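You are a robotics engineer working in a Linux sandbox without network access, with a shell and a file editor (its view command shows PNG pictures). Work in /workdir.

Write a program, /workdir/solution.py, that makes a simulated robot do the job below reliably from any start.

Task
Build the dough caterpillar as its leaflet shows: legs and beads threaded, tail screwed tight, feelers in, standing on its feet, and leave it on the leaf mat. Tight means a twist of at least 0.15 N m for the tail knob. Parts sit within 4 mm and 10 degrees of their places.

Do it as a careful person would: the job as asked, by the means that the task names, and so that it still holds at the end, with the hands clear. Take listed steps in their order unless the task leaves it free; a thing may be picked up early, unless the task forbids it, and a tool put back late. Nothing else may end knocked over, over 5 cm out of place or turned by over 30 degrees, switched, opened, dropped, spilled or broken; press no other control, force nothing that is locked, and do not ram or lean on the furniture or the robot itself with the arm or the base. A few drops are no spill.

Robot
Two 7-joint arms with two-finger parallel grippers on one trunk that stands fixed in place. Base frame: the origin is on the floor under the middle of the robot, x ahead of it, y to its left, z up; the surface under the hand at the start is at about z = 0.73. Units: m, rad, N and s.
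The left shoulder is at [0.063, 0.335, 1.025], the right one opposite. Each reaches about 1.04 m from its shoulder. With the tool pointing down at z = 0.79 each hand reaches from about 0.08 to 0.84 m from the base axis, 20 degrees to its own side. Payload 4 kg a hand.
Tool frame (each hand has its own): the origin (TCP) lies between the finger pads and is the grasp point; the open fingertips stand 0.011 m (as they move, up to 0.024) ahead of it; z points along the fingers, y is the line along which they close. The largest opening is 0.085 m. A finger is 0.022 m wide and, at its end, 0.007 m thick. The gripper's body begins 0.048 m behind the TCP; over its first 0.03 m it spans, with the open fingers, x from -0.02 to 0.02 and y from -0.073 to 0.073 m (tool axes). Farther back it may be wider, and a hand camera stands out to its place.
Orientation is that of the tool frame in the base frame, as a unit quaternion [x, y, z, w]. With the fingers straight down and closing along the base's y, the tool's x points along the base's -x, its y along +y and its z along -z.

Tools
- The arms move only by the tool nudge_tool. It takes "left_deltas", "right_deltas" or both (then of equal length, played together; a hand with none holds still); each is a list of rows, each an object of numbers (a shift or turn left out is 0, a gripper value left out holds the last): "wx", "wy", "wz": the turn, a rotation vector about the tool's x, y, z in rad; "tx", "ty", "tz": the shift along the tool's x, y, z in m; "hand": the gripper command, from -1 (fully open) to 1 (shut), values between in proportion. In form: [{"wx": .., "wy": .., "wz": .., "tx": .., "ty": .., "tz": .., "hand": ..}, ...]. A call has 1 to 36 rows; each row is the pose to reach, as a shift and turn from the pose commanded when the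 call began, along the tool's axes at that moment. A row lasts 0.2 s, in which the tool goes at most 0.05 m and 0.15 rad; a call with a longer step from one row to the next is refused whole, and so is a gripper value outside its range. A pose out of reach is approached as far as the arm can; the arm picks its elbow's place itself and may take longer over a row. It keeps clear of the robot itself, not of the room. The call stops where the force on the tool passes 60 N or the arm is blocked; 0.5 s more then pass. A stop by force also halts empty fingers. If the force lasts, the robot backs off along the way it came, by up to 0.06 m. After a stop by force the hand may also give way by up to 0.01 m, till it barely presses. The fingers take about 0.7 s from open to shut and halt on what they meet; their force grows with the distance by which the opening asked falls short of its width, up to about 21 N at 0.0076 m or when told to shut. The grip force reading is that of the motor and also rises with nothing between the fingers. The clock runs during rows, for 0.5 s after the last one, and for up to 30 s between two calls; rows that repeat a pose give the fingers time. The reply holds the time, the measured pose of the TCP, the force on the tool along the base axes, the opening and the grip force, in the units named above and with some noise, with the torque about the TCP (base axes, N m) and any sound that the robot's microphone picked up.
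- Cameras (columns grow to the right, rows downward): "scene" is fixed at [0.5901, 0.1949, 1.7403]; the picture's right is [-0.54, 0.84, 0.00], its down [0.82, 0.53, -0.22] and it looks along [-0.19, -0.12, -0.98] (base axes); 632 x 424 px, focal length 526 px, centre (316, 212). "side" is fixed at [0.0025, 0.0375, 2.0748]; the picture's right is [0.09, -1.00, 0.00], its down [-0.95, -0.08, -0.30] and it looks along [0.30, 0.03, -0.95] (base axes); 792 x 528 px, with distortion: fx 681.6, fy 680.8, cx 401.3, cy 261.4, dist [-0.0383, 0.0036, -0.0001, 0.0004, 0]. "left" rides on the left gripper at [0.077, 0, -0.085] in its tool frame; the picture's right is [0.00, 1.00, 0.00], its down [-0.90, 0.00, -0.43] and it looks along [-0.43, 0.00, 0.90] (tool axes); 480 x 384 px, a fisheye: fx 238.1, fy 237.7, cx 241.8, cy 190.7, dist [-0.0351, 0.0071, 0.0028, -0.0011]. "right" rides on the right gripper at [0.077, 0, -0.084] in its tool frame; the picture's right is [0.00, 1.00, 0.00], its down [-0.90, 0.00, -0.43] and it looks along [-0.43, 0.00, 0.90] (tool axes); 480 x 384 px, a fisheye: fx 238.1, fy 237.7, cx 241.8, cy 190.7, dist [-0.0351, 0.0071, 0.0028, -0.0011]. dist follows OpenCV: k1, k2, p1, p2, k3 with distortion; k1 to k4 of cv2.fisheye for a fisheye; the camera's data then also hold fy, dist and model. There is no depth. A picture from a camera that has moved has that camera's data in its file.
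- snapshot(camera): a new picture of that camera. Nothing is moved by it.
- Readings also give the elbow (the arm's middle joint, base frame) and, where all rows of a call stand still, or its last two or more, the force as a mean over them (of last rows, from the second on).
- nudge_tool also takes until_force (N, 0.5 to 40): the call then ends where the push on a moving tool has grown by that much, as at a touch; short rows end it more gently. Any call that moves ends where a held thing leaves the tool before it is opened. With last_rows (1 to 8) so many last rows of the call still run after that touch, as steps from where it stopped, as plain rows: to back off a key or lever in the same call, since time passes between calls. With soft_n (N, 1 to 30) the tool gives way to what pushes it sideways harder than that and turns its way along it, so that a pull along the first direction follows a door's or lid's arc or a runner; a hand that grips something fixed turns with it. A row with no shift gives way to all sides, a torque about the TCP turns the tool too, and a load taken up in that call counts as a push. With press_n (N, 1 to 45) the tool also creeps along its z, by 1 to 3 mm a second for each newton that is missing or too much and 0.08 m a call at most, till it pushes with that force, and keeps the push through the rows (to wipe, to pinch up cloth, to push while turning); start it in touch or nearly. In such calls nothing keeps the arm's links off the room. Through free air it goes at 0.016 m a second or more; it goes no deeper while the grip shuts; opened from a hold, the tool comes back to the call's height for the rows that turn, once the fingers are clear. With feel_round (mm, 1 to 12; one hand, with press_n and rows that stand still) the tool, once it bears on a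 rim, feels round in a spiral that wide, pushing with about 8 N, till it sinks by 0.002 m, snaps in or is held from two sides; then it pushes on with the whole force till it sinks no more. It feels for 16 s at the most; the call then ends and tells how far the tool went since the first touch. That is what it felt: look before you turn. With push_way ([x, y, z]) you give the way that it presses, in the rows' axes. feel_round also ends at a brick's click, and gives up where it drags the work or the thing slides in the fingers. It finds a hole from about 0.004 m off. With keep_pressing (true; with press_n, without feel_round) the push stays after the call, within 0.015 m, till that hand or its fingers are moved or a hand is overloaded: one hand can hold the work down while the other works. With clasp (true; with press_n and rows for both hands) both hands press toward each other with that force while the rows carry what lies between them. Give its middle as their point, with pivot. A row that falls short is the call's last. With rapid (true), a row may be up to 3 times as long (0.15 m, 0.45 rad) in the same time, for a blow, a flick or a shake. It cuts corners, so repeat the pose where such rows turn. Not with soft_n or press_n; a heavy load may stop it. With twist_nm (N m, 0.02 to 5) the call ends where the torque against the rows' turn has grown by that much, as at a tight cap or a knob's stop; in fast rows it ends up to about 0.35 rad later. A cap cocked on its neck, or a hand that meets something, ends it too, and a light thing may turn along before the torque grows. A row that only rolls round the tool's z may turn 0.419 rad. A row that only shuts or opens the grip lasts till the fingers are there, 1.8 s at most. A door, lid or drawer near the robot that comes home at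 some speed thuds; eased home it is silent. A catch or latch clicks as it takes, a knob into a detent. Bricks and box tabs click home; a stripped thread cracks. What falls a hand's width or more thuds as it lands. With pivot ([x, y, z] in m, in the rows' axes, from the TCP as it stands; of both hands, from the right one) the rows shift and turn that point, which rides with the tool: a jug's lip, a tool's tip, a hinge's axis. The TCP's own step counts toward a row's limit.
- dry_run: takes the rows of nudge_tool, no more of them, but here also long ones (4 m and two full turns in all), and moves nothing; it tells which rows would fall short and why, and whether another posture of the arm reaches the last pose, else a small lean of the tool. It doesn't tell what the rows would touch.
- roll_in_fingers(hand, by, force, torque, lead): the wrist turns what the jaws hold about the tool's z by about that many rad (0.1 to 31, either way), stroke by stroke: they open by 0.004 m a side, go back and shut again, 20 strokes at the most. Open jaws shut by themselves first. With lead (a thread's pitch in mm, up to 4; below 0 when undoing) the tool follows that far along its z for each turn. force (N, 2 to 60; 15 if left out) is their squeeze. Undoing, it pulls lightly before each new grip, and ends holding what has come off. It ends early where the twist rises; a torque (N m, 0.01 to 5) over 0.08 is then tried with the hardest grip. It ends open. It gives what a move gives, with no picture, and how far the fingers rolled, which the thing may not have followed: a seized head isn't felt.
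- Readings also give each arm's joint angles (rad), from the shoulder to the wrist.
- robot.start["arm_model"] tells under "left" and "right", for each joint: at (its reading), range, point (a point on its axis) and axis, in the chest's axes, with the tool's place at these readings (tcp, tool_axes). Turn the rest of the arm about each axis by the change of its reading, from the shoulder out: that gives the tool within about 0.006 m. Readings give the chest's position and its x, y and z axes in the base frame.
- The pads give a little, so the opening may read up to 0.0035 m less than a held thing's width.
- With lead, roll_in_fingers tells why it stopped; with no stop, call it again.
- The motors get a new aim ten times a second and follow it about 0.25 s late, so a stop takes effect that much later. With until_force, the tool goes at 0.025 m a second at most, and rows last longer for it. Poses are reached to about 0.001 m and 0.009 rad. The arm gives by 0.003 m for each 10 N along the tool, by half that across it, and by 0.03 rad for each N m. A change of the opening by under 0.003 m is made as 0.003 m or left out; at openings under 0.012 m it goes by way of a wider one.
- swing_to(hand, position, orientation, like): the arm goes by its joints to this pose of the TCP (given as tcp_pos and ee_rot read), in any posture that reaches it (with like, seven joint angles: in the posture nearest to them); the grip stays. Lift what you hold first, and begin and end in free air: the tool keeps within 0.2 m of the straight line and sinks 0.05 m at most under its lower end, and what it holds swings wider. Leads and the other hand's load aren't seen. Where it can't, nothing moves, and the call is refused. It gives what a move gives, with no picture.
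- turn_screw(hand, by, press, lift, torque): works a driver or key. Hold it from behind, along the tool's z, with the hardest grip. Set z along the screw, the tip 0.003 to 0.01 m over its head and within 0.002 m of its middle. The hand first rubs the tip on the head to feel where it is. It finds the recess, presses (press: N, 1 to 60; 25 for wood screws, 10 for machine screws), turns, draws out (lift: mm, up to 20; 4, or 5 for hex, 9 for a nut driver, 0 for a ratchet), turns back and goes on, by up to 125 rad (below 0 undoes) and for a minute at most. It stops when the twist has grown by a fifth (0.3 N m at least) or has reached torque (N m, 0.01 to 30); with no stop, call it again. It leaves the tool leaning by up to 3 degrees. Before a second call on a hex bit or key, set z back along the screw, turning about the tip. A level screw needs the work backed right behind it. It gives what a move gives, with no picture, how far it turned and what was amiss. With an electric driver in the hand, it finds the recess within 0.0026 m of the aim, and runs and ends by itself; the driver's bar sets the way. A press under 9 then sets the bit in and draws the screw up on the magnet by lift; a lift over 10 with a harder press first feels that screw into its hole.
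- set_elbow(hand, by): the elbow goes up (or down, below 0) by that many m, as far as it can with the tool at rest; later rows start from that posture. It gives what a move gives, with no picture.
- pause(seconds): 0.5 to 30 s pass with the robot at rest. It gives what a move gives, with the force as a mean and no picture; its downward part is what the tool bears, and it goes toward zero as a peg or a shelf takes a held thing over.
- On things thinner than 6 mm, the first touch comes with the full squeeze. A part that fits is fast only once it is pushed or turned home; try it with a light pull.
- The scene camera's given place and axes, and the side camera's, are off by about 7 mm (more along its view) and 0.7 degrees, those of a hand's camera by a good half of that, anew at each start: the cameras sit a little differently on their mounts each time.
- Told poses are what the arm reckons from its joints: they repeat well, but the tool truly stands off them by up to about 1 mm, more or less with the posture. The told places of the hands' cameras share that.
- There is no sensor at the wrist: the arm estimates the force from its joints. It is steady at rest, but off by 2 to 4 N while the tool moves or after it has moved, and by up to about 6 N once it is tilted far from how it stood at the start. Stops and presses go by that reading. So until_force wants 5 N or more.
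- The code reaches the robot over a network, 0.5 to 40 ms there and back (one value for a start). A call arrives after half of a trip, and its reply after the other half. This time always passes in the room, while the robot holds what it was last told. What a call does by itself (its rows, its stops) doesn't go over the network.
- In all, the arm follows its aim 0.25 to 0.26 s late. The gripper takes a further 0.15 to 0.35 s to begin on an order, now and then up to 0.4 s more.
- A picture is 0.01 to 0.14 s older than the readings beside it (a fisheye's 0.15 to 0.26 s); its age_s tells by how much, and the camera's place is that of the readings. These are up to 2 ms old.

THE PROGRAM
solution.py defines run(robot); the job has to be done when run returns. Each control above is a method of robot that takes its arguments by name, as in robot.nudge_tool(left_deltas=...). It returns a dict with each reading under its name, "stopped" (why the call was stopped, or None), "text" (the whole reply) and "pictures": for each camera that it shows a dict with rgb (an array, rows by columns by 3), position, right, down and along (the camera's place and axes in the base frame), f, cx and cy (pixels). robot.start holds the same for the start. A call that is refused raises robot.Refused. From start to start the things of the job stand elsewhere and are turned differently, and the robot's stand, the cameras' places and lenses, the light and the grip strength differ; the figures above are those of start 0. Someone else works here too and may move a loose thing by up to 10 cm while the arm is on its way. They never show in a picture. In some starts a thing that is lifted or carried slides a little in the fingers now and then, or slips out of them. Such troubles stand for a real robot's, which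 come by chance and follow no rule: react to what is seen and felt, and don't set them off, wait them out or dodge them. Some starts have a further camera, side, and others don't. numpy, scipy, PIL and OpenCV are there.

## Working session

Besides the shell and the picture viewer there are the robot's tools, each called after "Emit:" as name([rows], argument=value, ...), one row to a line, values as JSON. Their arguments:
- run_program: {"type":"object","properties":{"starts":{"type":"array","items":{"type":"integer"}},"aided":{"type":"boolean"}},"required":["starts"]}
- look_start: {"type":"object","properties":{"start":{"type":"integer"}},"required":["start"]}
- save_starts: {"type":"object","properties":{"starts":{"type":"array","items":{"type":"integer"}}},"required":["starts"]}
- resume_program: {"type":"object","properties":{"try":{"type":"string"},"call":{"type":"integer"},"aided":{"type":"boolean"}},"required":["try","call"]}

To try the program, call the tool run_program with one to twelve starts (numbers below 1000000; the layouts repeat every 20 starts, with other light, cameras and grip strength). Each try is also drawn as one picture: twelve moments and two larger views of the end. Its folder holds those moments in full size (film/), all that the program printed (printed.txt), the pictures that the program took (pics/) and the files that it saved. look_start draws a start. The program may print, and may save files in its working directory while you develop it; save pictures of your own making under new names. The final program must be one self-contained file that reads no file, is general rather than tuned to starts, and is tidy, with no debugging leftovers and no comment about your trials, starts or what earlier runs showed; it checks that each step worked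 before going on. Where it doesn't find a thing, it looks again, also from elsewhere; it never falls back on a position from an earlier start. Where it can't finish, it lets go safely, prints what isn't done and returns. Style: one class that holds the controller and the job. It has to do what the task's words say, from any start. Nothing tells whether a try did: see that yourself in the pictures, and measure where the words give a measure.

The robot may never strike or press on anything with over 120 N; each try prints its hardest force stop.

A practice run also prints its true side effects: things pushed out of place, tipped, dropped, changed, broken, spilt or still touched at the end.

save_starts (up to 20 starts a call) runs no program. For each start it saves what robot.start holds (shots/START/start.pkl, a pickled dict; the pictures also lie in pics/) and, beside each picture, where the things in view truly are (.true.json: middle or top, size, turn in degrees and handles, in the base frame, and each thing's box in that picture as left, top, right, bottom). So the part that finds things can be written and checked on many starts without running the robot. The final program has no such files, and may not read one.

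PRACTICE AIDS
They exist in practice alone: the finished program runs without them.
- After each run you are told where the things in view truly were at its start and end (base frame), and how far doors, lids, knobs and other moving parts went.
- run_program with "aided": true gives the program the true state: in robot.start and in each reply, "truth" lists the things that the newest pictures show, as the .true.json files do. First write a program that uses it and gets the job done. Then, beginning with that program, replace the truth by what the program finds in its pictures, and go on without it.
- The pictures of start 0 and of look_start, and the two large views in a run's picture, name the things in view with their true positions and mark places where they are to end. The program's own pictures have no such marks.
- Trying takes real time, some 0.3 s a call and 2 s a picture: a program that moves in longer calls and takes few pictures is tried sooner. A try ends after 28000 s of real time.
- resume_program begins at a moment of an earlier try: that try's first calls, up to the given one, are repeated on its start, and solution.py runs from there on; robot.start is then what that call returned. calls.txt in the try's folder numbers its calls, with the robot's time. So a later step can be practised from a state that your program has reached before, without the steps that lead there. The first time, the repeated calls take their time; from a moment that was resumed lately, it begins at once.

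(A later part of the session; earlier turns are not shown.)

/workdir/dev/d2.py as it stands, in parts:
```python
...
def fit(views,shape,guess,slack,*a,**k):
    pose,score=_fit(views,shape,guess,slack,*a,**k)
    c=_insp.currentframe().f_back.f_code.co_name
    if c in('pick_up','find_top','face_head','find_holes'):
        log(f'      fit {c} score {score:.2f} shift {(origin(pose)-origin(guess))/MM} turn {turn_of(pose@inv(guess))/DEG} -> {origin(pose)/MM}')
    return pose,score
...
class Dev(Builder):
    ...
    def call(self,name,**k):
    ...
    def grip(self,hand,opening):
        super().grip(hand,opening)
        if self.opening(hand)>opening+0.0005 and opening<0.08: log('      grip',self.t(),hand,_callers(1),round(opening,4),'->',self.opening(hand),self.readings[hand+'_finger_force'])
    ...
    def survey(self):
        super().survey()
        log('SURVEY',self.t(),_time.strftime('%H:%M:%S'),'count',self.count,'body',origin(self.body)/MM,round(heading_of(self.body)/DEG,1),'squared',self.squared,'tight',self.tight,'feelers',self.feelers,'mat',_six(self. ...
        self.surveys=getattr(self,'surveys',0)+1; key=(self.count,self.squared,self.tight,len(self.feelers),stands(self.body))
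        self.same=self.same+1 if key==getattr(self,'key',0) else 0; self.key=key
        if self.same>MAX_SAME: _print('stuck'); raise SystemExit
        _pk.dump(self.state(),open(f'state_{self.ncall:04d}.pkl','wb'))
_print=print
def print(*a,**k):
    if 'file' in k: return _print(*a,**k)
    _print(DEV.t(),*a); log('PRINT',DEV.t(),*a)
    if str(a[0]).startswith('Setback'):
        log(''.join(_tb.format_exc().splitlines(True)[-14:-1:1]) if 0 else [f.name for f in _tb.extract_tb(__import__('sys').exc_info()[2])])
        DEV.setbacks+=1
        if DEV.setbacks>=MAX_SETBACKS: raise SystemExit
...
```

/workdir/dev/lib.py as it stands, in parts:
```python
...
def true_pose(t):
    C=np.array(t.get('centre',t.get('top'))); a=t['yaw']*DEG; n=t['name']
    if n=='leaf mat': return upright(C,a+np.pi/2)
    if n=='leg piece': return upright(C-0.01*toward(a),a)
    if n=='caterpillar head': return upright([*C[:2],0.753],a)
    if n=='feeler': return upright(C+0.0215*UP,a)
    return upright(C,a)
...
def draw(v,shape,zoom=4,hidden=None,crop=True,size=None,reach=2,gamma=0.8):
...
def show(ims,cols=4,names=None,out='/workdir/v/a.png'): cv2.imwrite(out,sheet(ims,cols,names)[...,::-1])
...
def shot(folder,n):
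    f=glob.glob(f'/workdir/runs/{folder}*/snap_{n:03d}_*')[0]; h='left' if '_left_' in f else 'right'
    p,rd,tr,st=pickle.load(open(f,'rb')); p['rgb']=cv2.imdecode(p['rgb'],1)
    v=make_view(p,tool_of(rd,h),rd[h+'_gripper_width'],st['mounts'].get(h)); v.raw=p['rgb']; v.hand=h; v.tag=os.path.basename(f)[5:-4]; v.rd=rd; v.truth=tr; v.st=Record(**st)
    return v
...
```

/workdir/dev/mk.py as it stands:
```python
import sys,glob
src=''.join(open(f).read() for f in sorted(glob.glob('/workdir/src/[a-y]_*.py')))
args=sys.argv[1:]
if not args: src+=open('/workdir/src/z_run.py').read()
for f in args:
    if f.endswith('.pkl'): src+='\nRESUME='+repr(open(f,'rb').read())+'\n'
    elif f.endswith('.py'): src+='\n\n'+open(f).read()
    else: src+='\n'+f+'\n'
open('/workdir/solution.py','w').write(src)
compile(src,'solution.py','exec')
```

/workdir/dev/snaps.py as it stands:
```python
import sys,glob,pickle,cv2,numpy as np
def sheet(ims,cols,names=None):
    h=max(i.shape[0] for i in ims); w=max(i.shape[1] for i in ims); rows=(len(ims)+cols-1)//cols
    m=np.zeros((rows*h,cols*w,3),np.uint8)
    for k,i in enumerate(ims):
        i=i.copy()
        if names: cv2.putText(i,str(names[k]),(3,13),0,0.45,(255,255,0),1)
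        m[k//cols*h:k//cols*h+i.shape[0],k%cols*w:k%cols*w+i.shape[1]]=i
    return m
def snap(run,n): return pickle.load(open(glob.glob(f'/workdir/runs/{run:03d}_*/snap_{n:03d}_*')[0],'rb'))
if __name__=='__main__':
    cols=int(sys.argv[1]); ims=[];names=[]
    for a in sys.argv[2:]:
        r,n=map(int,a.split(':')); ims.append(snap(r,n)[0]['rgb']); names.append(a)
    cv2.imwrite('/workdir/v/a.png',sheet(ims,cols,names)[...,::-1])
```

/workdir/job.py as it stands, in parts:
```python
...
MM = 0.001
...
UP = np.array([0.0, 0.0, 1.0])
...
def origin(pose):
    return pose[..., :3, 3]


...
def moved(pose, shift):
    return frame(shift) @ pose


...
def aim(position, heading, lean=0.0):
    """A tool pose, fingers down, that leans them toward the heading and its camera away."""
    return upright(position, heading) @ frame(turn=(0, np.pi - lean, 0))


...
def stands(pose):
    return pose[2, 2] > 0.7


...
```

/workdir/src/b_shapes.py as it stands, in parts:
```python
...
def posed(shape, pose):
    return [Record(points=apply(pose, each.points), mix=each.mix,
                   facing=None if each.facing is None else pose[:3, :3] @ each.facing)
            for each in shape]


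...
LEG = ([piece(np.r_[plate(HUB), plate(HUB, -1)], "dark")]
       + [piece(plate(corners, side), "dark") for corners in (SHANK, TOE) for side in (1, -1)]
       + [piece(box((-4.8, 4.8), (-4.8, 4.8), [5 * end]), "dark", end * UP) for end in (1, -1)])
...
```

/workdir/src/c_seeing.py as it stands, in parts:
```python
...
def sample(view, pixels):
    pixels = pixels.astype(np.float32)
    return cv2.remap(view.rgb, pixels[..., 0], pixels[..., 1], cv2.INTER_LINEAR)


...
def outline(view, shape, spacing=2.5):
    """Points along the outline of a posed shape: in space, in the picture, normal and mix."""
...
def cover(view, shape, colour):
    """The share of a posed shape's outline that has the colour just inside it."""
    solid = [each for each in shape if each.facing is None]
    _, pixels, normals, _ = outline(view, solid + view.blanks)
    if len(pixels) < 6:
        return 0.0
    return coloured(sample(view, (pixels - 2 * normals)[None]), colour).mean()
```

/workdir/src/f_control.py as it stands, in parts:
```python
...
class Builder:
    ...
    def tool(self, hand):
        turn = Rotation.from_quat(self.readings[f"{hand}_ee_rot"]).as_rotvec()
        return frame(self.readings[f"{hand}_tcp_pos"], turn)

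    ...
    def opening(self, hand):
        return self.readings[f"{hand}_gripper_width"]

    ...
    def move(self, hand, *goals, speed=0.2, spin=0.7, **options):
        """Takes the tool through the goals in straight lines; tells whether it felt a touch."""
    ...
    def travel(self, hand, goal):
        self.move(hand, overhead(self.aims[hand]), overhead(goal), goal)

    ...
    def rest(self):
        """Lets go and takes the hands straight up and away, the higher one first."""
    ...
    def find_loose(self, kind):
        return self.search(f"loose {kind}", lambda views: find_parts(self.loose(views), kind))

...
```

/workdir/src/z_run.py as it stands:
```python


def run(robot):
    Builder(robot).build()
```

Emit:
run_program(starts=[0,1,2,4], aided=true)

```text
start 0: the program ran to its end; ended at 351 s after 183 calls; force stops 0; side effects: none; picture: runs/024_start0/film.png
truly, at the start (base frame, m): leaf mat top [0.535, 0.04, 0.732], turned -90.0 degrees; caterpillar head middle [0.524, -0.005, 0.864], turned -6.0 degrees; leg piece middle [0.357, 0.102, 0.735], turned -11.0 degrees; dough bead middle [0.356, -0.029, 0.748], turned 95.0 degrees; dough bead middle [0.44, 0.284, 0.748], turned 97.0 degrees; leg piece middle [0.337, -0.226, 0.735], turned -5.0 degrees; dough bead middle [0.379, -0.119, 0.748], turned 86.0 degrees; dough bead middle [0.315, 0.179, 0.748], turned 64.0 degrees; leg piece middle [0.366, 0.314, 0.735], turned -172.0 degrees; dough bead middle [0.504, -0.218, 0.748], turned 91.0 degrees; feeler middle [0.559, 0.361, 0.765], turned 104.0 degrees; feeler middle [0.571, 0.314, 0.765], turned 104.0 degrees; tail knob middle [0.619, -0.203, 0.747], turned -69.0 degrees; feeler block middle [0.565, 0.338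, 0.741], turned -76.0 degrees; door lever middle [0.088, 0.522, 1.021], turned to -0.0 degrees (shut 0.0, open 40.0); dough caterpillar leaflet middle [0.756, 0.077, 0.863], turned -89.0 degrees
truly, at the end (base frame, m): leaf mat top [0.535, 0.04, 0.732], turned -90.0 degrees; caterpillar head middle [0.492, 0.097, 0.864], turned 0.0 degrees; leg piece middle [0.599, -0.101, 0.737], turned 0.0 degrees; dough bead middle [0.356, -0.029, 0.748], turned 95.0 degrees; dough bead middle [0.44, 0.284, 0.748], turned 97.0 degrees; leg piece middle [0.337, -0.226, 0.735], turned -5.0 degrees; dough bead middle [0.379, -0.119, 0.748], turned 86.0 degrees; dough bead middle [0.315, 0.179, 0.748], turned 64.0 degrees; leg piece middle [0.366, 0.314, 0.735], turned -172.0 degrees; dough bead middle [0.504, -0.218, 0.748], turned 91.0 degrees; feeler middle [0.559, 0.361, 0.765], turned 104.0 degrees; feeler middle [0.571, 0.314, 0.765], turned 104.0 degrees; tail knob middle [0.619, -0.203, 0.747], turned -69.0 degrees; dough caterpillar leaflet middle [0.756, 0.077, 0.863], turned -89.0 degrees; flower middle [0.56, -0.395, 0.739], turned -55.0 degrees; heart middle [0.467, -0.383, 0.739], turned -80.0 degrees
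truly, parts that move: door lever turns from 0 (shut) to 40 (open) degrees: -0 at the start, -0 to -0 on the way, -0 at the end
[152s c86] Setback: the part isn't between the fingers.
[217s c118] Setback: the part isn't between the fingers.
[283s c150] Setback: the part isn't between the fingers.
[351s c183] Setback: the part isn't between the fingers.
given up

start 1: the program crashed; ended at 180 s after 106 calls; force stops 0; side effects: grub blue2 is still touched; picture: runs/024_start1/film.png
truly, at the start (base frame, m): leaf mat top [0.535, 0.04, 0.732], turned -90.0 degrees; caterpillar head middle [0.506, 0.079, 0.864], turned 24.0 degrees; leg piece middle [0.355, 0.091, 0.735], turned -37.0 degrees; dough bead middle [0.316, 0.009, 0.748], turned 88.0 degrees; dough bead middle [0.558, 0.318, 0.748], turned 84.0 degrees; leg piece middle [0.346, -0.2, 0.735], turned 35.0 degrees; dough bead middle [0.377, -0.03, 0.748], turned 90.0 degrees; dough bead middle [0.331, 0.192, 0.748], turned 122.0 degrees; leg piece middle [0.451, 0.362, 0.735], turned 134.0 degrees; dough bead middle [0.376, -0.115, 0.748], turned 100.0 degrees; feeler middle [0.624, 0.357, 0.765], turned 108.0 degrees; feeler middle [0.638, 0.312, 0.765], turned 108.0 degrees; tail knob middle [0.605, -0.236, 0.747], turned -98.0 degrees; door lever middle [0.089, 0.522, 1.021], turned to -0.0 degrees (shut 0.0, open 40.0); feeler block middle [0.631, 0.334, 0.741], turned -72.0 degrees
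truly, at the end (base frame, m): leaf mat top [0.535, 0.04, 0.732], turned -90.0 degrees; caterpillar head middle [0.489, 0.098, 0.865], turned 0.0 degrees; leg piece middle [0.499, 0.098, 0.779], turned 0.0 degrees; dough bead middle [0.316, 0.009, 0.748], turned 88.0 degrees; dough bead middle [0.558, 0.318, 0.748], turned 84.0 degrees; leg piece middle [0.346, -0.2, 0.735], turned 35.0 degrees; dough bead middle [0.377, -0.03, 0.748], turned 90.0 degrees; dough bead middle [0.489, 0.098, 0.956], turned 126.0 degrees; leg piece middle [0.451, 0.362, 0.735], turned 134.0 degrees; dough bead middle [0.376, -0.115, 0.748], turned 100.0 degrees; feeler middle [0.624, 0.357, 0.765], turned 108.0 degrees; feeler middle [0.638, 0.312, 0.765], turned 108.0 degrees; tail knob middle [0.605, -0.236, 0.747], turned -98.0 degrees; dough caterpillar leaflet middle [0.763, 0.049, 0.863], turned -92.0 degrees; feeler block middle [0.631, 0.334, 0.741], turned -72.0 degrees; heart middle [0.467, -0.383, 0.739], turned -80.0 degrees
truly, parts that move: door lever turns from 0 (shut) to 40 (open) degrees: -0 at the start, -0 to -0 on the way, -0 at the end
Traceback (most recent call last):
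  File "solution.py", line 1037, in deliver
    placing(load)
    ~~~~~~~^^^^^^
  File "solution.py", line 1200, in lower
    self.move(hand, moved(self.aims[hand], -rest * UP), until_force=8)
    ~~~~~~~~~^^^^^^^^^^^^^^^^^^^^^^^^^^^^^^^^^^^^^^^^^^^^^^^^^^^^^^^^^
  File "solution.py", line 805, in move
    if self.play(hand, steps[:count], **options):
       ~~~~~~~~~^^^^^^^^^^^^^^^^^^^^^^^^^^^^^^^^
  File "solution.py", line 1392, in play
    r=super().play(hand,steps,**o); e=inv(wanted)@self.tool(hand)
  File "solution.py", line 789, in play
    raise RuntimeError(stopped or f"the {hand} hand fell short")
RuntimeError: stopped in row 1 (left hand): the held thing left the tool; the commanded pose is now the measured one

During handling of the above exception, another exception occurred:

Traceback (most recent call last):
  File "solution.py", line 1443, in run
    try: DEV.build()
         ~~~~~~~~~^^
  File "solution.py", line 1343, in build
    self.steps_left()[0][1]()
    ~~~~~~~~~~~~~~~~~~~~~~~^^
  File "solution.py", line 1202, in thread
    self.deliver(self.fetch(direct, poses), lower)
    ~~~~~~~~~~~~^^^^^^^^^^^^^^^^^^^^^^^^^^^^^^^^^^
  File "solution.py", line 1043, in deliver
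    self.move(load.hand, *([at_height(tool, end[2, 3]), *load.route[:0:-1]] * near),
                           ~~~~~~~~~~~~~~~~~~~~~~~~~~~~~~~~~~~~~~~~~~~~~~~~~^~~~~~
TypeError: can't multiply sequence by non-int of type 'numpy.bool'

start 2: the program ran to its end; ended at 505 s after 274 calls; force stops 0; side effects: none; picture: runs/024_start2/film.png
truly, at the start (base frame, m): leaf mat top [0.535, 0.04, 0.732], turned -90.0 degrees; caterpillar head middle [0.541, 0.079, 0.864], turned -8.0 degrees; leg piece middle [0.334, 0.08, 0.735], turned -29.0 degrees; dough bead middle [0.357, -0.003, 0.748], turned 88.0 degrees; dough bead middle [0.479, 0.336, 0.748], turned 81.0 degrees; leg piece middle [0.375, -0.221, 0.735], turned 36.0 degrees; dough bead middle [0.356, -0.12, 0.748], turned 98.0 degrees; dough bead middle [0.338, 0.176, 0.748], turned 116.0 degrees; leg piece middle [0.394, 0.342, 0.735], turned -177.0 degrees; dough bead middle [0.478, -0.215, 0.748], turned 120.0 degrees; feeler middle [0.584, 0.366, 0.765], turned 56.0 degrees; feeler middle [0.557, 0.326, 0.765], turned 56.0 degrees; tail knob middle [0.632, -0.224, 0.747], turned -92.0 degrees; door lever middle [0.089, 0.522, 1.021], turned to -0.0 degrees (shut 0.0, open 40.0); feeler block middle [0.571, 0.346, 0.741], turned -124.0 degrees
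truly, at the end (base frame, m): leaf mat top [0.535, 0.04, 0.732], turned -90.0 degrees; caterpillar head middle [0.49, 0.102, 0.864], turned 1.0 degrees; leg piece middle [0.5, 0.102, 0.779], turned 1.0 degrees; dough bead middle [0.357, -0.003, 0.748], turned 88.0 degrees; dough bead middle [0.479, 0.336, 0.748], turned 81.0 degrees; leg piece middle [0.6, -0.099, 0.737], turned 0.0 degrees; dough bead middle [0.356, -0.12, 0.748], turned 98.0 degrees; dough bead middle [0.49, 0.101, 0.802], turned 116.0 degrees; leg piece middle [0.394, 0.342, 0.735], turned -177.0 degrees; dough bead middle [0.49, 0.101, 0.838], turned 87.0 degrees; feeler middle [0.584, 0.366, 0.765], turned 56.0 degrees; feeler middle [0.557, 0.326, 0.765], turned 56.0 degrees; tail knob middle [0.632, -0.224, 0.747], turned -92.0 degrees; dough caterpillar leaflet middle [0.768, 0.087, 0.863], turned -92.0 degrees; flower middle [0.56, -0.395, 0.739], turned -55.0 degrees; heart middle [0.467, -0.383, 0.739], turned -80.0 degrees
truly, parts that move: door lever turns from 0 (shut) to 40 (open) degrees: -0 at the start, -0 to -0 on the way, -0 at the end
[310s c178] Setback: the part isn't between the fingers.
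[375s c210] Setback: the part isn't between the fingers.
[440s c242] Setback: the part isn't between the fingers.
[505s c274] Setback: the part isn't between the fingers.
given up

start 4: the program ran to its end; ended at 1047 s after 536 calls; force stops 0; side effects: none; picture: runs/024_start4/film.png
truly, at the start (base frame, m): leaf mat top [0.535, 0.04, 0.732], turned -90.0 degrees; caterpillar head middle [0.561, 0.043, 0.864], turned 21.0 degrees; leg piece middle [0.339, 0.095, 0.735], turned -24.0 degrees; dough bead middle [0.372, -0.008, 0.748], turned 96.0 degrees; dough bead middle [0.489, 0.296, 0.748], turned 128.0 degrees; leg piece middle [0.392, -0.221, 0.735], turned 44.0 degrees; dough bead middle [0.306, -0.021, 0.748], turned 83.0 degrees; dough bead middle [0.334, 0.174, 0.748], turned 92.0 degrees; leg piece middle [0.375, 0.336, 0.735], turned 165.0 degrees; dough bead middle [0.47, -0.227, 0.748], turned 90.0 degrees; feeler middle [0.624, 0.34, 0.765], turned 88.0 degrees; feeler middle [0.622, 0.292, 0.765], turned 88.0 degrees; tail knob middle [0.569, -0.213, 0.747], turned -55.0 degrees; feeler block middle [0.623, 0.316, 0.741], turned -92.0 degrees; dough caterpillar leaflet middle [0.757, -0.057, 0.863], turned -94.0 degrees; heart middle [0.467, -0.383, 0.739], turned -80.0 degrees
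truly, at the end (base frame, m): leaf mat top [0.535, 0.04, 0.732], turned -90.0 degrees; caterpillar head middle [0.545, 0.252, 0.767], turned -163.0 degrees; leg piece middle [0.545, 0.248, 0.757], turned -164.0 degrees; dough bead middle [0.53, 0.305, 0.767], turned -163.0 degrees; dough bead middle [0.552, 0.226, 0.766], turned 16.0 degrees; leg piece middle [0.57, 0.17, 0.757], turned 11.0 degrees; dough bead middle [0.539, 0.27, 0.767], turned -163.0 degrees; dough bead middle [0.563, 0.192, 0.767], turned -163.0 degrees; leg piece middle [0.521, 0.326, 0.758], turned -164.0 degrees; dough bead middle [0.516, 0.349, 0.766], turned -163.0 degrees; feeler middle [0.624, 0.34, 0.765], turned 88.0 degrees; feeler middle [0.622, 0.292, 0.765], turned 88.0 degrees; tail knob middle [0.507, 0.382, 0.767], turned -163.0 degrees; feeler block middle [0.623, 0.316, 0.741], turned -92.0 degrees; dough caterpillar leaflet middle [0.757, -0.057, 0.863], turned -94.0 degrees; heart middle [0.467, -0.383, 0.739], turned -80.0 degrees
truly, parts that move: door lever turns from 0 (shut) to 40 (open) degrees: -0 at the start, -0 to -0 on the way, -0 at the end
[132s c82] Setback: the part isn't between the fingers.
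[910s c472] Setback: no head is to be seen.
[979s c504] Setback: no head is to be seen.
[1047s c536] Setback: no head is to be seen.
given up
```

```bash
cd /workdir; grep -v "      look\|    look" runs/024_start4/log.txt | cut -c1-200 | tail -75
```

```text
      is_there red z 0.883 score 0.85 cover [0.9  0.89] dz 0.4 True
SURVEY [479s c267] 01:44:24 count 5 body [488.54  98.82 752.38] 0.4 squared True tight False feelers [] mat [534.5  39.6   0.5] leaflet -0.058 next ['threading the legs and beads']
      find_parts blue 2 views: [([371.2, -7.4], 1, 'up')]
    plan blue right cost 0.8 from [371.2   -7.42] heading 91 lean 0 to [590.76 -99.93 825.  ] heading 91 
    plan blue right cost 1.5 from [371.2   -7.42] heading 91 lean 40 to [ 488.54   98.82 1024.38] heading 90 
    plan blue right cost 1.5 from [371.2   -7.42] heading 91 lean 40 to [ 488.54   98.82 1024.38] heading 90 
      find_parts blue 1 views: [([372.5, -6.9], 0, 'up')]
      fit pick_up score 0.92 shift [0.01 0.01 0.03] turn [-0. -0. -0.] -> [372.48  -6.86 748.1 ]
      fit pick_up score 0.75 shift [-0.06 -0.03  0.27] turn [ 0. -0. -0.] -> [372.42  -6.89 748.36]
      grip [501s c277] right pick_up 0.038 -> 0.0393 2.6
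      held [ 0.5 -0.2  0.2 -0.  -4.9 -0. ] change [ 0.3 -0.2  0.5 -0.  -4.9 -0. ] w 0.0393 true-est [-0.41 -0.42 -1.36] tilt 0 yaw 96.0 vs 91
      held [ 0.5 -0.2  0.2 -0.  -4.8 -0. ] change [ 0. -0. -0.  0.  0.  0.] w 0.0393 true-est [-0.23 -0.67 -0.79] tilt 4 yaw 96.0 vs 90
      fit find_top score 0.71 shift [ 0.04 -0.48  1.64] turn [-0.02  0.03 -0.01] -> [488.58  98.34 998.03]
      held [ 0.5 -0.2  0.1 -0.  -4.8 -0. ] change [-0.   0.  -0.1 -0.   0.   0. ] w 0.0393 true-est [-0.33 -1.06 -1.  ] tilt 4 yaw 96.0 vs 90
      grip [520s c291] right rest 0.0573 -> 0.058 0.0
      is_there blue z 0.919 score 0.80 cover [0.91 0.9 ] dz 0.9 True
SURVEY [528s c298] 01:45:54 count 6 body [488.58  98.34 752.38] 0.4 squared True tight False feelers [] mat [534.5  39.6   0.5] leaflet -0.058 next ['threading the legs and beads']
      find_parts leg 2 views: [([385.2, 335.2], 165, 'up')]
    plan leg left cost 30.7 from [385.23 335.21] heading 165 lean 0 to [590.76 -99.93 812.  ] heading 1 high
    plan leg left cost 1.3 from [385.23 335.21] heading 165 lean 0 to [ 488.58   98.34 1011.38] heading 0 
    plan leg left cost 1.3 from [385.23 335.21] heading 165 lean 0 to [ 488.58   98.34 1011.38] heading 0 
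      find_parts leg 1 views: [([385.5, 334.0], 165, 'up')]
      fit pick_up score 0.82 shift [ 0.   -0.01 -0.  ] turn [ 0.   -0.   -0.03] -> [385.54 333.95 734.98]
      fit pick_up score 0.73 shift [-0.29 -0.09  0.09] turn [-0.    0.01  0.06] -> [385.25 333.86 735.07]
      grip [543s c308] left pick_up 0.0 -> 0.0281 25.3
      held [ 0.1 -0.1  1.3  0.2  2.1  0. ] change [-0.3 -0.1  1.6  0.2  2.1  0. ] w 0.0281 true-est [ 0.55 -0.09 -1.2 ] tilt 0 yaw 0.0 vs 0
      held [ 0.1 -0.1  1.3  0.2  2.   0. ] change [-0. -0. -0.  0. -0. -0.] w 0.0281 true-est [ 0.94  0.35 -0.63] tilt 2 yaw 0.0 vs 0
      fit find_top score 0.63 shift [ 0.08 -0.21  0.56] turn [-0.03  0.02 -0.  ] -> [488.65  98.13 996.94]
      held [ 0.  -0.1  1.3  0.2  2.   0. ] change [-0. -0. -0.  0.  0.  0.] w 0.0281 true-est [ 0.9   0.95 -1.58] tilt 2 yaw 0.0 vs 0
      is_there brown z 0.942 score 0.63 cover [0.9  0.82] dz 0.7 True
SURVEY [578s c331] 01:47:10 count 7 body [488.65  98.13 752.38] 0.4 squared True tight False feelers [] mat [534.5  39.6   0.5] leaflet -0.058 next ['threading the legs and beads']
      find_parts orange 2 views: [([469.1, -226.2], -1, 'up')]
    plan orange right cost 0.7 from [ 469.08 -226.24] heading 89 lean 0 to [590.76 -99.93 825.  ] heading 91 
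    plan orange right cost 1.0 from [ 469.08 -226.24] heading 89 lean 0 to [ 488.65   98.13 1024.38] heading 90 
    plan orange right cost 1.0 from [ 469.08 -226.24] heading 89 lean 0 to [ 488.65   98.13 1024.38] heading 90 
      find_parts orange 1 views: [([469.8, -226.5], -1, 'up')]
      fit pick_up score 0.96 shift [-0.02 -0.01  0.01] turn [ 0.  0. -0.] -> [ 469.82 -226.48  748.02]
      fit pick_up score 0.79 shift [0.01 0.95 0.13] turn [-0.  0. -0.] -> [ 469.83 -225.53  748.15]
      grip [603s c341] right pick_up 0.038 -> 0.0395 3.3
      held [ 0.1 -0.  -1.2  0.   0.   0. ] change [ 0. -0.  0.  0.  0.  0.] w 0.0395 true-est [-0.1  -0.9  -0.37] tilt 0 yaw 92.0 vs 91
      held [ 0.1 -0.  -1.2  0.   0.1  0. ] change [-0. -0.  0.  0.  0. -0.] w 0.0395 true-est [-0.31 -0.96 -0.67] tilt 0 yaw 91.0 vs 90
      fit find_top score 0.64 shift [-0.42  0.9   0.36] turn [-0.03 -0.03  0.  ] -> [488.23  99.04 996.75]
      held [ 0.1 -0.  -1.2  0.   0.1  0. ] change [ 0. -0.  0.  0.  0.  0.] w 0.0395 true-est [ 0.26 -1.26  0.02] tilt 0 yaw 91.0 vs 90
      is_there orange z 0.966 score 0.87 cover [0.91 0.94] dz 0.9 True
SURVEY [628s c362] 01:48:35 count 8 body [488.23  99.04 752.38] 0.4 squared True tight False feelers [] mat [534.5  39.6   0.5] leaflet -0.058 next ['screwing the tail tight']
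      find_parts knob 2 views: [([570.3, -212.3], -1, 'up')]
      fit face_head score 0.72 shift [-0.99 -1.64  0.62] turn [-0.05 -0.02  0.  ] -> [487.25  97.4  753.  ]
      grip [645s c369] left close_on 0.0465 -> 0.0515 11.6
    plan knob right cost 1.0 from [ 570.29 -212.26] heading 89 lean 0 to [ 487.13   97.61 1024.  ] heading 90 
      find_parts knob 1 views: [([569.5, -211.7], 0, 'up')]
      fit pick_up score 0.91 shift [-0.01 -0.02 -0.  ] turn [0. 0. 0.] -> [ 569.53 -211.75  746.99]
      fit pick_up score 0.79 shift [0.2  0.6  0.03] turn [ 0.  0. -0.] -> [ 569.73 -211.15  747.03]
      grip [658s c379] right pick_up 0.0 -> 0.032 26.0
      held [-0.3 -0.  -0.2 -0.  -0.  -0. ] change [-0. -0. -0. -0. -0. -0.] w 0.032 true-est [ 0.37 -1.19 -0.62] tilt 0 yaw -55.0 vs 90
      held [-0.3 -0.  -0.2 -0.  -0.  -0. ] change [ 0. -0.  0. -0. -0. -0.] w 0.032 true-est [-0.11 -1.87 -0.53] tilt 0 yaw -55.0 vs 90
      fit find_top score 0.96 shift [ 2.09  0.72 -0.29] turn [-0.  0. -0.] -> [489.24  98.31 996.72]
      held [-0.4 -0.  -0.3 -0.   0.  -0. ] change [-0.1  0.  -0.1  0.   0.1 -0. ] w 0.032 true-est [-0.63 -1.87 -0.55] tilt 0 yaw -55.0 vs 90
      grip [681s c395] right close_on 0 -> 0.0317 25.6
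      grip [693s c399] right close_on 0 -> 0.0317 26.0
      grip [704s c403] right close_on 0 -> 0.0317 26.0
      grip [716s c407] right close_on 0 -> 0.0317 25.7
      grip [728s c411] right close_on 0 -> 0.0317 25.5
      grip [741s c415] right close_on 0 -> 0.0317 25.4
      grip [752s c419] right close_on 0 -> 0.0317 25.6
      grip [764s c423] right close_on 0 -> 0.0317 25.6
      grip [775s c427] right close_on 0 -> 0.0317 25.2
      [809s c428] roll_in_fingers tighten_knob<screw_tail right [0.4885, 0.0982, 1.0118] F [0.2, 0.9, 0.0] w 0.0476 ['fingers rolled: 7.487', 'strokes: 4', 'stopped: the twist at the wrist rose to the
      [823s c430] roll_in_fingers tighten_knob<screw_tail right [0.4885, 0.0989, 1.0147] F [1.3, 1.5, 0.5] w 0.0468 ['fingers rolled: 0.035', 'strokes: 2', 'stopped: the twist at the wrist rose to the
      SOUND [835s c437] heard: thud
PRINT [910s c472] Setback: no head is to be seen.
['build', 'survey', 'survey', 'search']
PRINT [979s c504] Setback: no head is to be seen.
['build', 'survey', 'survey', 'search']
PRINT [1047s c536] Setback: no head is to be seen.
['build', 'survey', 'survey', 'search']
```

View /workdir/runs/024_start4/film.png

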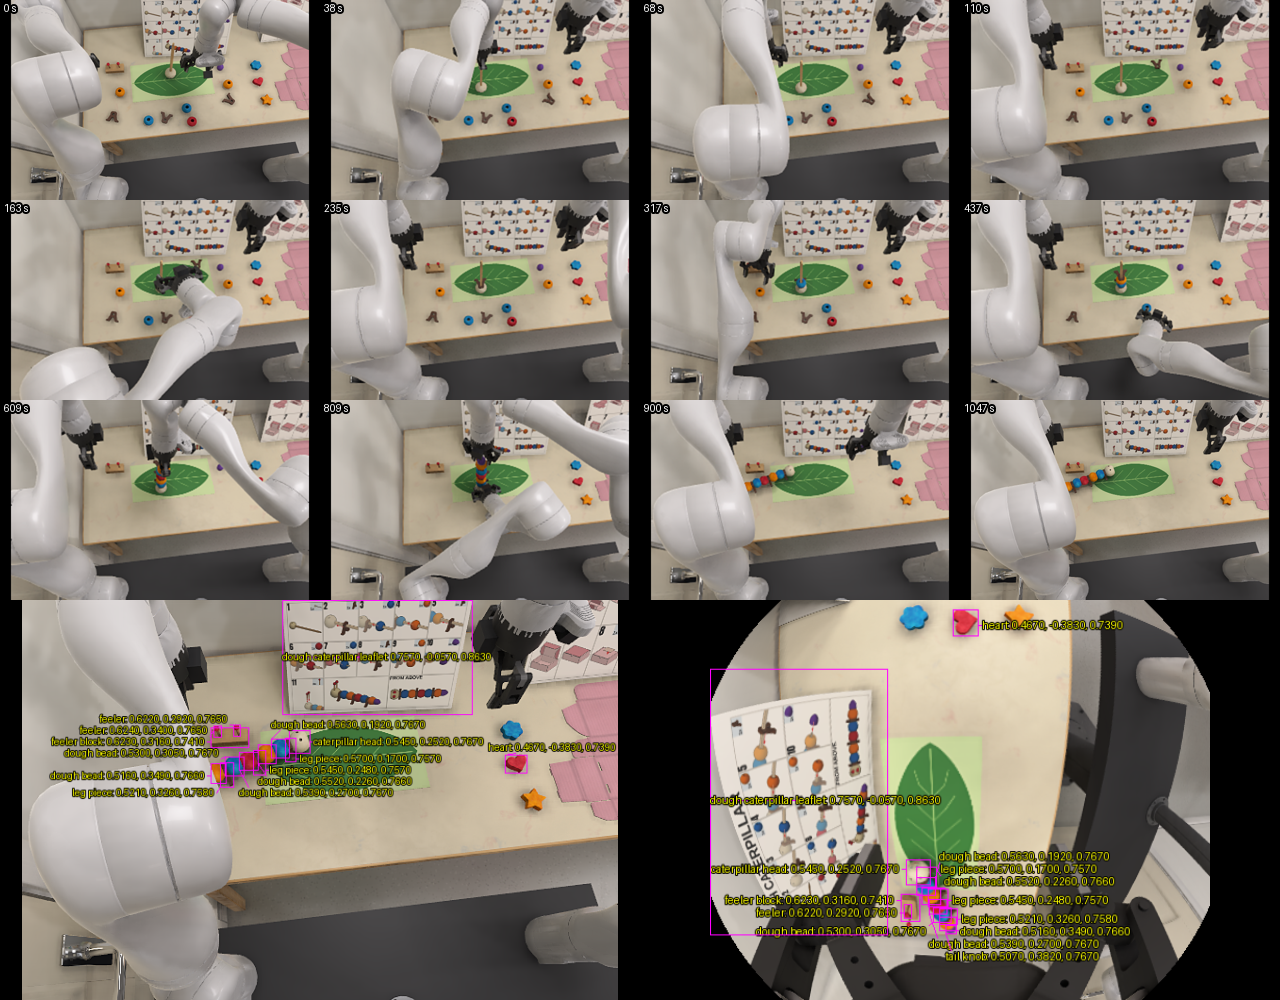

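```bash
cd /workdir && tail -32 runs/024_start1/log.txt | cut -c1-220; tail -6 runs/024_start1/calls.txt; grep -n "pick_up" runs/024_start0/log.txt | head -8 | cut -c1-200;  cat > /tmp/a.py <<'E'
exec(open('dev/lib.py').read())
ims=[];names=[]
for f in ('021_start0','024_start0','024_start1','024_start2','024_start4'):
  for g in sorted(glob.glob(f'runs/{f}/snap_*pick_up*')):
    n=int(g.split('snap_')[1][:3]); v=shot(f,n)
    if v.tool[2,2]<-0.9: continue
    t=min((t for t in v.truth if 'centre' in t),key=lambda t:norm(np.array(t['centre'][:2])-origin(v.tool)[:2]))
    if t['name']!='leg piece' or sum(f in x for x in names)>1: continue
    P,s=fit([v],LEG,true_pose(t),(1,1,.2,.1,.1,2),(4,3,2,2)); c=cover(v,posed(LEG,P),'brown')
    ims.append(draw(v,posed(LEG,P),size=400,gamma=1)); names.append(f'{f} {n} s{s:.2f} c{c:.2f}')
    _,px,nm,_=outline(v,posed([e for e in LEG if e.facing is None],P)+v.blanks); hsv=cv2.cvtColor(sample(v,(px-2*nm)[None]),cv2.COLOR_RGB2HSV)[0]; print(names[-1],np.percentile(hsv,(10,50,90),axis=0).T.round(2).tolist())
show(ims,4,names)
E
python3 /tmp/a.py
```

```text
      grip [96s c61] right pick_up 0.0 -> 0.0279 25.9
      off [100s c62] deliver<thread right [-1.4 -0.2 -0.5 -0.1  0.2  0.2] q [1.44 0.4  0.11 1.64 0.74 1.06 1.43]
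      off [102s c63] look_from_both_sides<feel_onto_rod right [-0.8 -1.   1.4  0.   0.3  0.2] q [1.21 0.58 0.12 1.35 0.67 0.99 1.71]
    look 12 [103s c65] right look_at_load<look_at_load
      held [ 0.2 -0.1  0.5  0.   1.1 -0. ] change [-0.  -0.1  0.6  0.   1.1 -0. ] w 0.0279 true-est [-0.92  0.2  -0.12] tilt 0 yaw 0.0 vs -0
    look 13 [105s c68] right look_at_load<look_at_load
      held [ 0.2 -0.1  0.5 -0.   1.   0. ] change [ 0.   0.   0.  -0.  -0.1  0. ] w 0.0279 true-est [ 0.14 -0.49 -0.33] tilt 1 yaw 0.0 vs -0
      fit find_top score 0.87 shift [0.81 1.61 1.17] turn [-0.04 -0.04 -0.03] -> [488.59  99.55 997.26]
    look 14 [108s c71] right look_at_load<look_at_load
      held [ 0.2 -0.1  0.5 -0.   1.   0. ] change [-0. -0. -0.  0.  0. -0.] w 0.0279 true-est [ 0.15  0.52 -0.4 ] tilt 1 yaw 0.0 vs -0
    look 15 [136s c81] left survey<survey
    look 16 [137s c83] right survey<survey
      is_there brown z 0.778 score 0.60 cover [0.51 0.5 ] dz 0.7 True
SURVEY [137s c83] 01:36:20 count 1 body [488.59  99.55 752.08] -0.1 squared True tight False feelers [] mat [534.6  40.8  -0. ] leaflet 0.05 next ['threading the legs and beads']
      find_parts blue 2 views: [([330.8, 192.5], 1, 'up'), ([314.9, 9.0], 1, 'up'), ([558.3, -391.4], 150, 'LYING')]
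    plan blue right cost 1.0 from [314.93   8.97] heading 121 lean 0 to [589.51 -99.24 825.  ] heading 120 
    plan blue left cost 1.6 from [330.8  192.52] heading -119 lean 40 to [ 488.59   99.55 1024.08] heading -120 
    plan blue left cost 1.6 from [330.8  192.52] heading -119 lean 40 to [ 488.59   99.55 1024.08] heading -120 
    look 17 [157s c87] left fetch<thread
      find_parts blue 1 views: [([331.1, 191.8], 0, 'up')]
      fit pick_up score 0.94 shift [-0.02  0.    0.03] turn [ 0. -0. -0.] -> [331.05 191.8  748.11]
    look 18 [161s c91] left pick_up<fetch
      fit pick_up score 0.63 shift [0.04 0.1  0.25] turn [-0.01 -0.    0.  ] -> [331.09 191.91 748.35]
      grip [164s c93] left pick_up 0.038 -> 0.0391 3.2
    look 19 [169s c97] left look_at_load<look_at_load
      held [ 0.7  0.1 -1.8  0.1 -6.7 -0. ] change [ 0.3  0.1 -1.4  0.1 -6.7 -0. ] w 0.0391 true-est [-0.45  0.08 -0.06] tilt 0 yaw 125.0 vs -120
    look 20 [171s c100] left look_at_load<look_at_load
      held [ 0.9 -0.1 -1.4 -0.1 -2.4  0. ] change [ 0.2 -0.3  0.4 -0.2  4.2  0. ] w 0.0391 true-est [ 0.26  0.31 -1.01] tilt 6 yaw 126.0 vs -120
      fit find_top score 0.82 shift [ 0.04 -2.16  0.93] turn [-0.03  0.02 -0.06] -> [488.64  97.39 997.01]
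    look 21 [174s c103] left look_at_load<look_at_load
      held [ 0.9 -0.1 -1.6 -0.1 -2.4  0. ] change [-0.   0.  -0.2  0.   0.1  0. ] w 0.0391 true-est [ 0.14  0.46 -0.47] tilt 2 yaw 125.0 vs -120
      [180s c106] nudge_tool lower<deliver left [0.4932, 0.1047, 0.9666] F [0.6, 1.0, 3.2] w 0.0387 ['stopped in row 1 (left hand): the held thing left the tool; the commanded pose is now the measured one']
101 173.0 s nudge_tool
102 174.0 s pause
103 174.0 s snapshot
104 175.0 s nudge_tool
105 178.3 s nudge_tool
106 179.9 s nudge_tool
26:      fit pick_up score 0.81 shift [-0.01 -0.    0.  ] turn [ 0.    0.   -0.05] -> [347.11 102.67 735.01]
27:    look 11 [107s c61] right pick_up<fetch
28:      fit pick_up score 0.76 shift [ 0.1   0.15 -0.01] turn [-0.01  0.01 -0.1 ] -> [347.21 102.82 735.  ]
29:      grip [110s c63] right pick_up 0.0 -> 0.0281 21.0
39:      fit pick_up score 0.84 shift [-0.02 -0.02  0.01] turn [0.   0.   0.04] -> [ 589.49 -101.32  735.05]
40:    look 16 [152s c86] right pick_up<fetch
41:      fit pick_up score 0.60 shift [-0.03  0.07  0.02] turn [ 0.    0.   -0.12] -> [ 589.47 -101.24  735.06]
43:['build', 'thread', 'fetch', 'pick_up']
021_start0 17 s0.78 c0.54 [[24.56, 54.37, 344.3], [0.21, 0.25, 0.6], [0.09, 0.23, 0.62]]
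021_start0 43 s0.78 c0.55 [[29.83, 54.07, 347.2], [0.22, 0.26, 0.62], [0.1, 0.24, 0.6]]
024_start0 16 s0.78 c0.55 [[26.95, 55.79, 345.26], [0.21, 0.27, 0.63], [0.1, 0.24, 0.61]]
024_start0 23 s0.76 c0.53 [[32.15, 56.88, 345.77], [0.22, 0.31, 0.6], [0.11, 0.24, 0.57]]
024_start1 11 s0.86 c0.69 [[9.77, 26.93, 34.03], [0.16, 0.38, 0.56], [0.16, 0.24, 0.63]]
024_start2 11 s0.90 c0.89 [[10.15, 23.37, 33.21], [0.15, 0.26, 0.38], [0.18, 0.29, 0.63]]
024_start2 37 s0.75 c0.29 [[16.23, 71.34, 334.9], [0.21, 0.24, 0.4], [0.11, 0.3, 0.55]]
024_start4 16 s0.78 c0.53 [[31.36, 67.37, 346.78], [0.21, 0.27, 0.49], [0.1, 0.26, 0.6]]
024_start4 23 s0.82 c0.52 [[30.66, 71.37, 347.75], [0.21, 0.24, 0.46], [0.12, 0.28, 0.59]]
```

View /workdir/v/a.png

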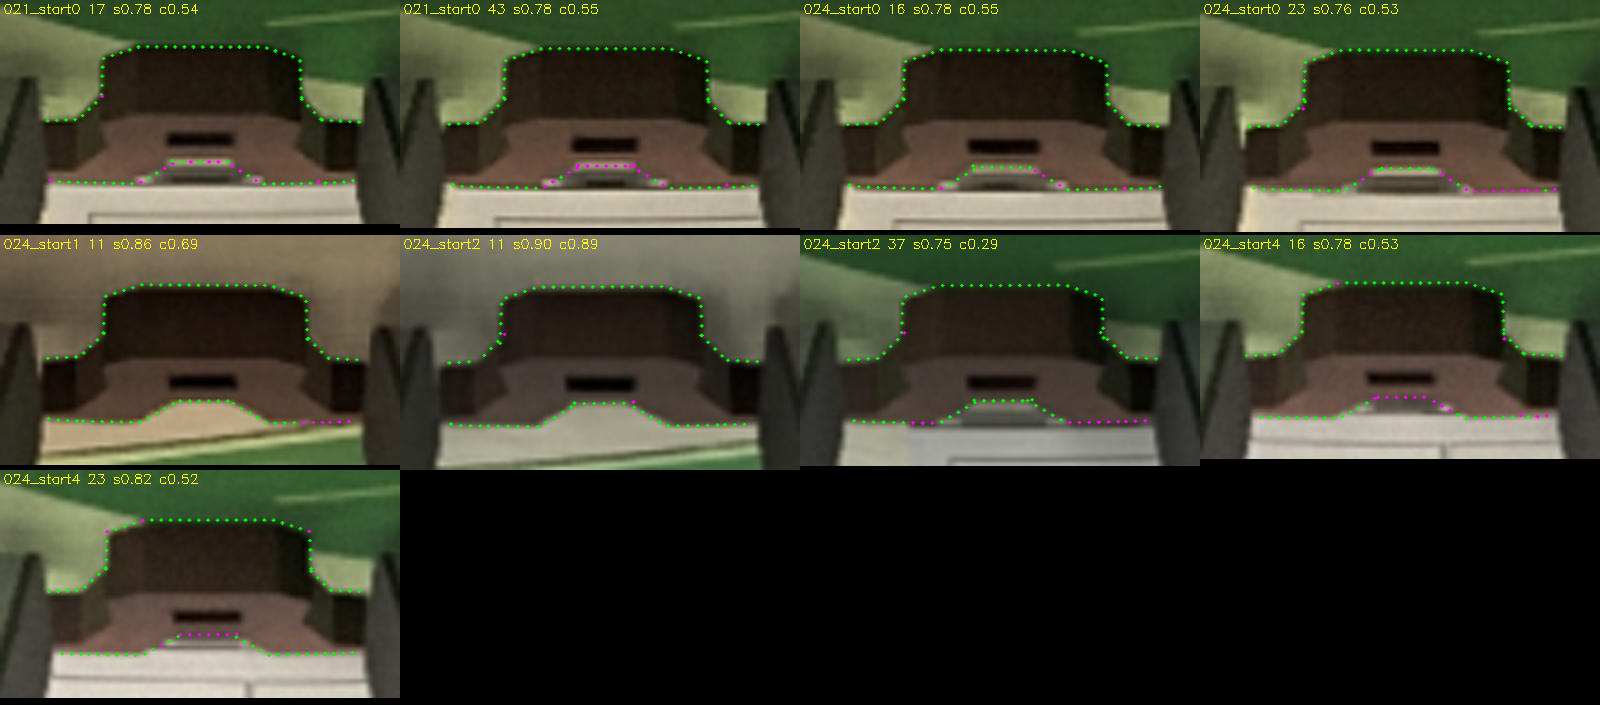

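```bash
cd /workdir && cat > dev/x1.py <<'E'
def run(robot):
    global DEV
    b=DEV=Dev(robot); b.setbacks=0; b.truth=None
    b.survey()
    for kind,asks in (('blue',(37,35.5)),('orange',(34.5,33)),('red',(0,))):
        poses=sorted([p for p in b.find_loose(kind) if abs(p[1,3])<0.35 and stands(p)],key=lambda p:p[1,3])
        for pose,ask in zip(poses,asks):
            hand='left' if pose[1,3]>0.05 else 'right'
            G=aim(origin(pose)+0.012*UP,-np.pi/2 if hand=='left' else np.pi/2)
            b.travel(hand,moved(G,0.08*UP)); b.grip(hand,0.06); b.move(hand,G,speed=0.08); b.grip(hand,ask*MM)
            b.call('pause',seconds=1)
            _print(kind,origin(pose).round(3),'ask',ask,'reads',b.opening(hand),b.readings[hand+'_finger_force'])
            b.rest()
E
python3 dev/mk.py dev/d2.py dev/x1.py
```

```text
(no output)
```

Emit:
run_program(starts=[1])

```text
start 1: the program ran to its end; ended at 105 s after 62 calls; force stops 0; side effects: grub red1 broken; picture: runs/025_start1/film.png
truly, at the start (base frame, m): leaf mat top [0.535, 0.04, 0.732], turned -90.0 degrees; caterpillar head middle [0.506, 0.079, 0.864], turned 24.0 degrees; leg piece middle [0.355, 0.091, 0.735], turned -37.0 degrees; dough bead middle [0.316, 0.009, 0.748], turned 88.0 degrees; dough bead middle [0.558, 0.318, 0.748], turned 84.0 degrees; leg piece middle [0.346, -0.2, 0.735], turned 35.0 degrees; dough bead middle [0.377, -0.03, 0.748], turned 90.0 degrees; dough bead middle [0.331, 0.192, 0.748], turned 122.0 degrees; leg piece middle [0.451, 0.362, 0.735], turned 134.0 degrees; dough bead middle [0.376, -0.115, 0.748], turned 100.0 degrees; feeler middle [0.624, 0.357, 0.765], turned 108.0 degrees; feeler middle [0.638, 0.312, 0.765], turned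 108.0 degrees; tail knob middle [0.605, -0.236, 0.747], turned -98.0 degrees; door lever middle [0.089, 0.522, 1.021], turned to -0.0 degrees (shut 0.0, open 40.0); feeler block middle [0.631, 0.334, 0.741], turned -72.0 degrees
truly, at the end (base frame, m): leaf mat top [0.535, 0.04, 0.732], turned -90.0 degrees; caterpillar head middle [0.506, 0.079, 0.864], turned 24.0 degrees; leg piece middle [0.355, 0.091, 0.735], turned -37.0 degrees; dough bead middle [0.315, 0.009, 0.748], turned 88.0 degrees; dough bead middle [0.559, 0.317, 0.748], turned 84.0 degrees; leg piece middle [0.346, -0.2, 0.735], turned 35.0 degrees; dough bead middle [0.376, -0.03, 0.748], turned 90.0 degrees; dough bead middle [0.331, 0.192, 0.748], turned 123.0 degrees; leg piece middle [0.451, 0.362, 0.735], turned 134.0 degrees; dough bead middle [0.376, -0.114, 0.748], turned 101.0 degrees; feeler middle [0.624, 0.357, 0.765], turned 108.0 degrees; feeler middle [0.638, 0.312, 0.765], turned 108.0 degrees; tail knob middle [0.605, -0.236, 0.747], turned -98.0 degrees; feeler block middle [0.631, 0.334, 0.741], turned -72.0 degrees; heart middle [0.467, -0.383, 0.739], turned -80.0 degrees; door lever middle [0.089, 0.522, 1.021], turned to -0.0 degrees (shut 0.0, open 40.0)
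truly, parts that move: door lever turns from 0 (shut) to 40 (open) degrees: -0 at the start, -0 to -0 on the way, -0 at the end
blue [0.31 0.01 0.75] ask 37 reads 0.0387 3.4
blue [0.33 0.19 0.75] ask 35.5 reads 0.0372 3.8
orange [ 0.38 -0.12  0.75] ask 34.5 reads 0.0363 5.3
orange [0.56 0.32 0.75] ask 33 reads 0.0357 6.7
red [ 0.38 -0.03  0.75] ask 0 reads 0.0205 20.6
```

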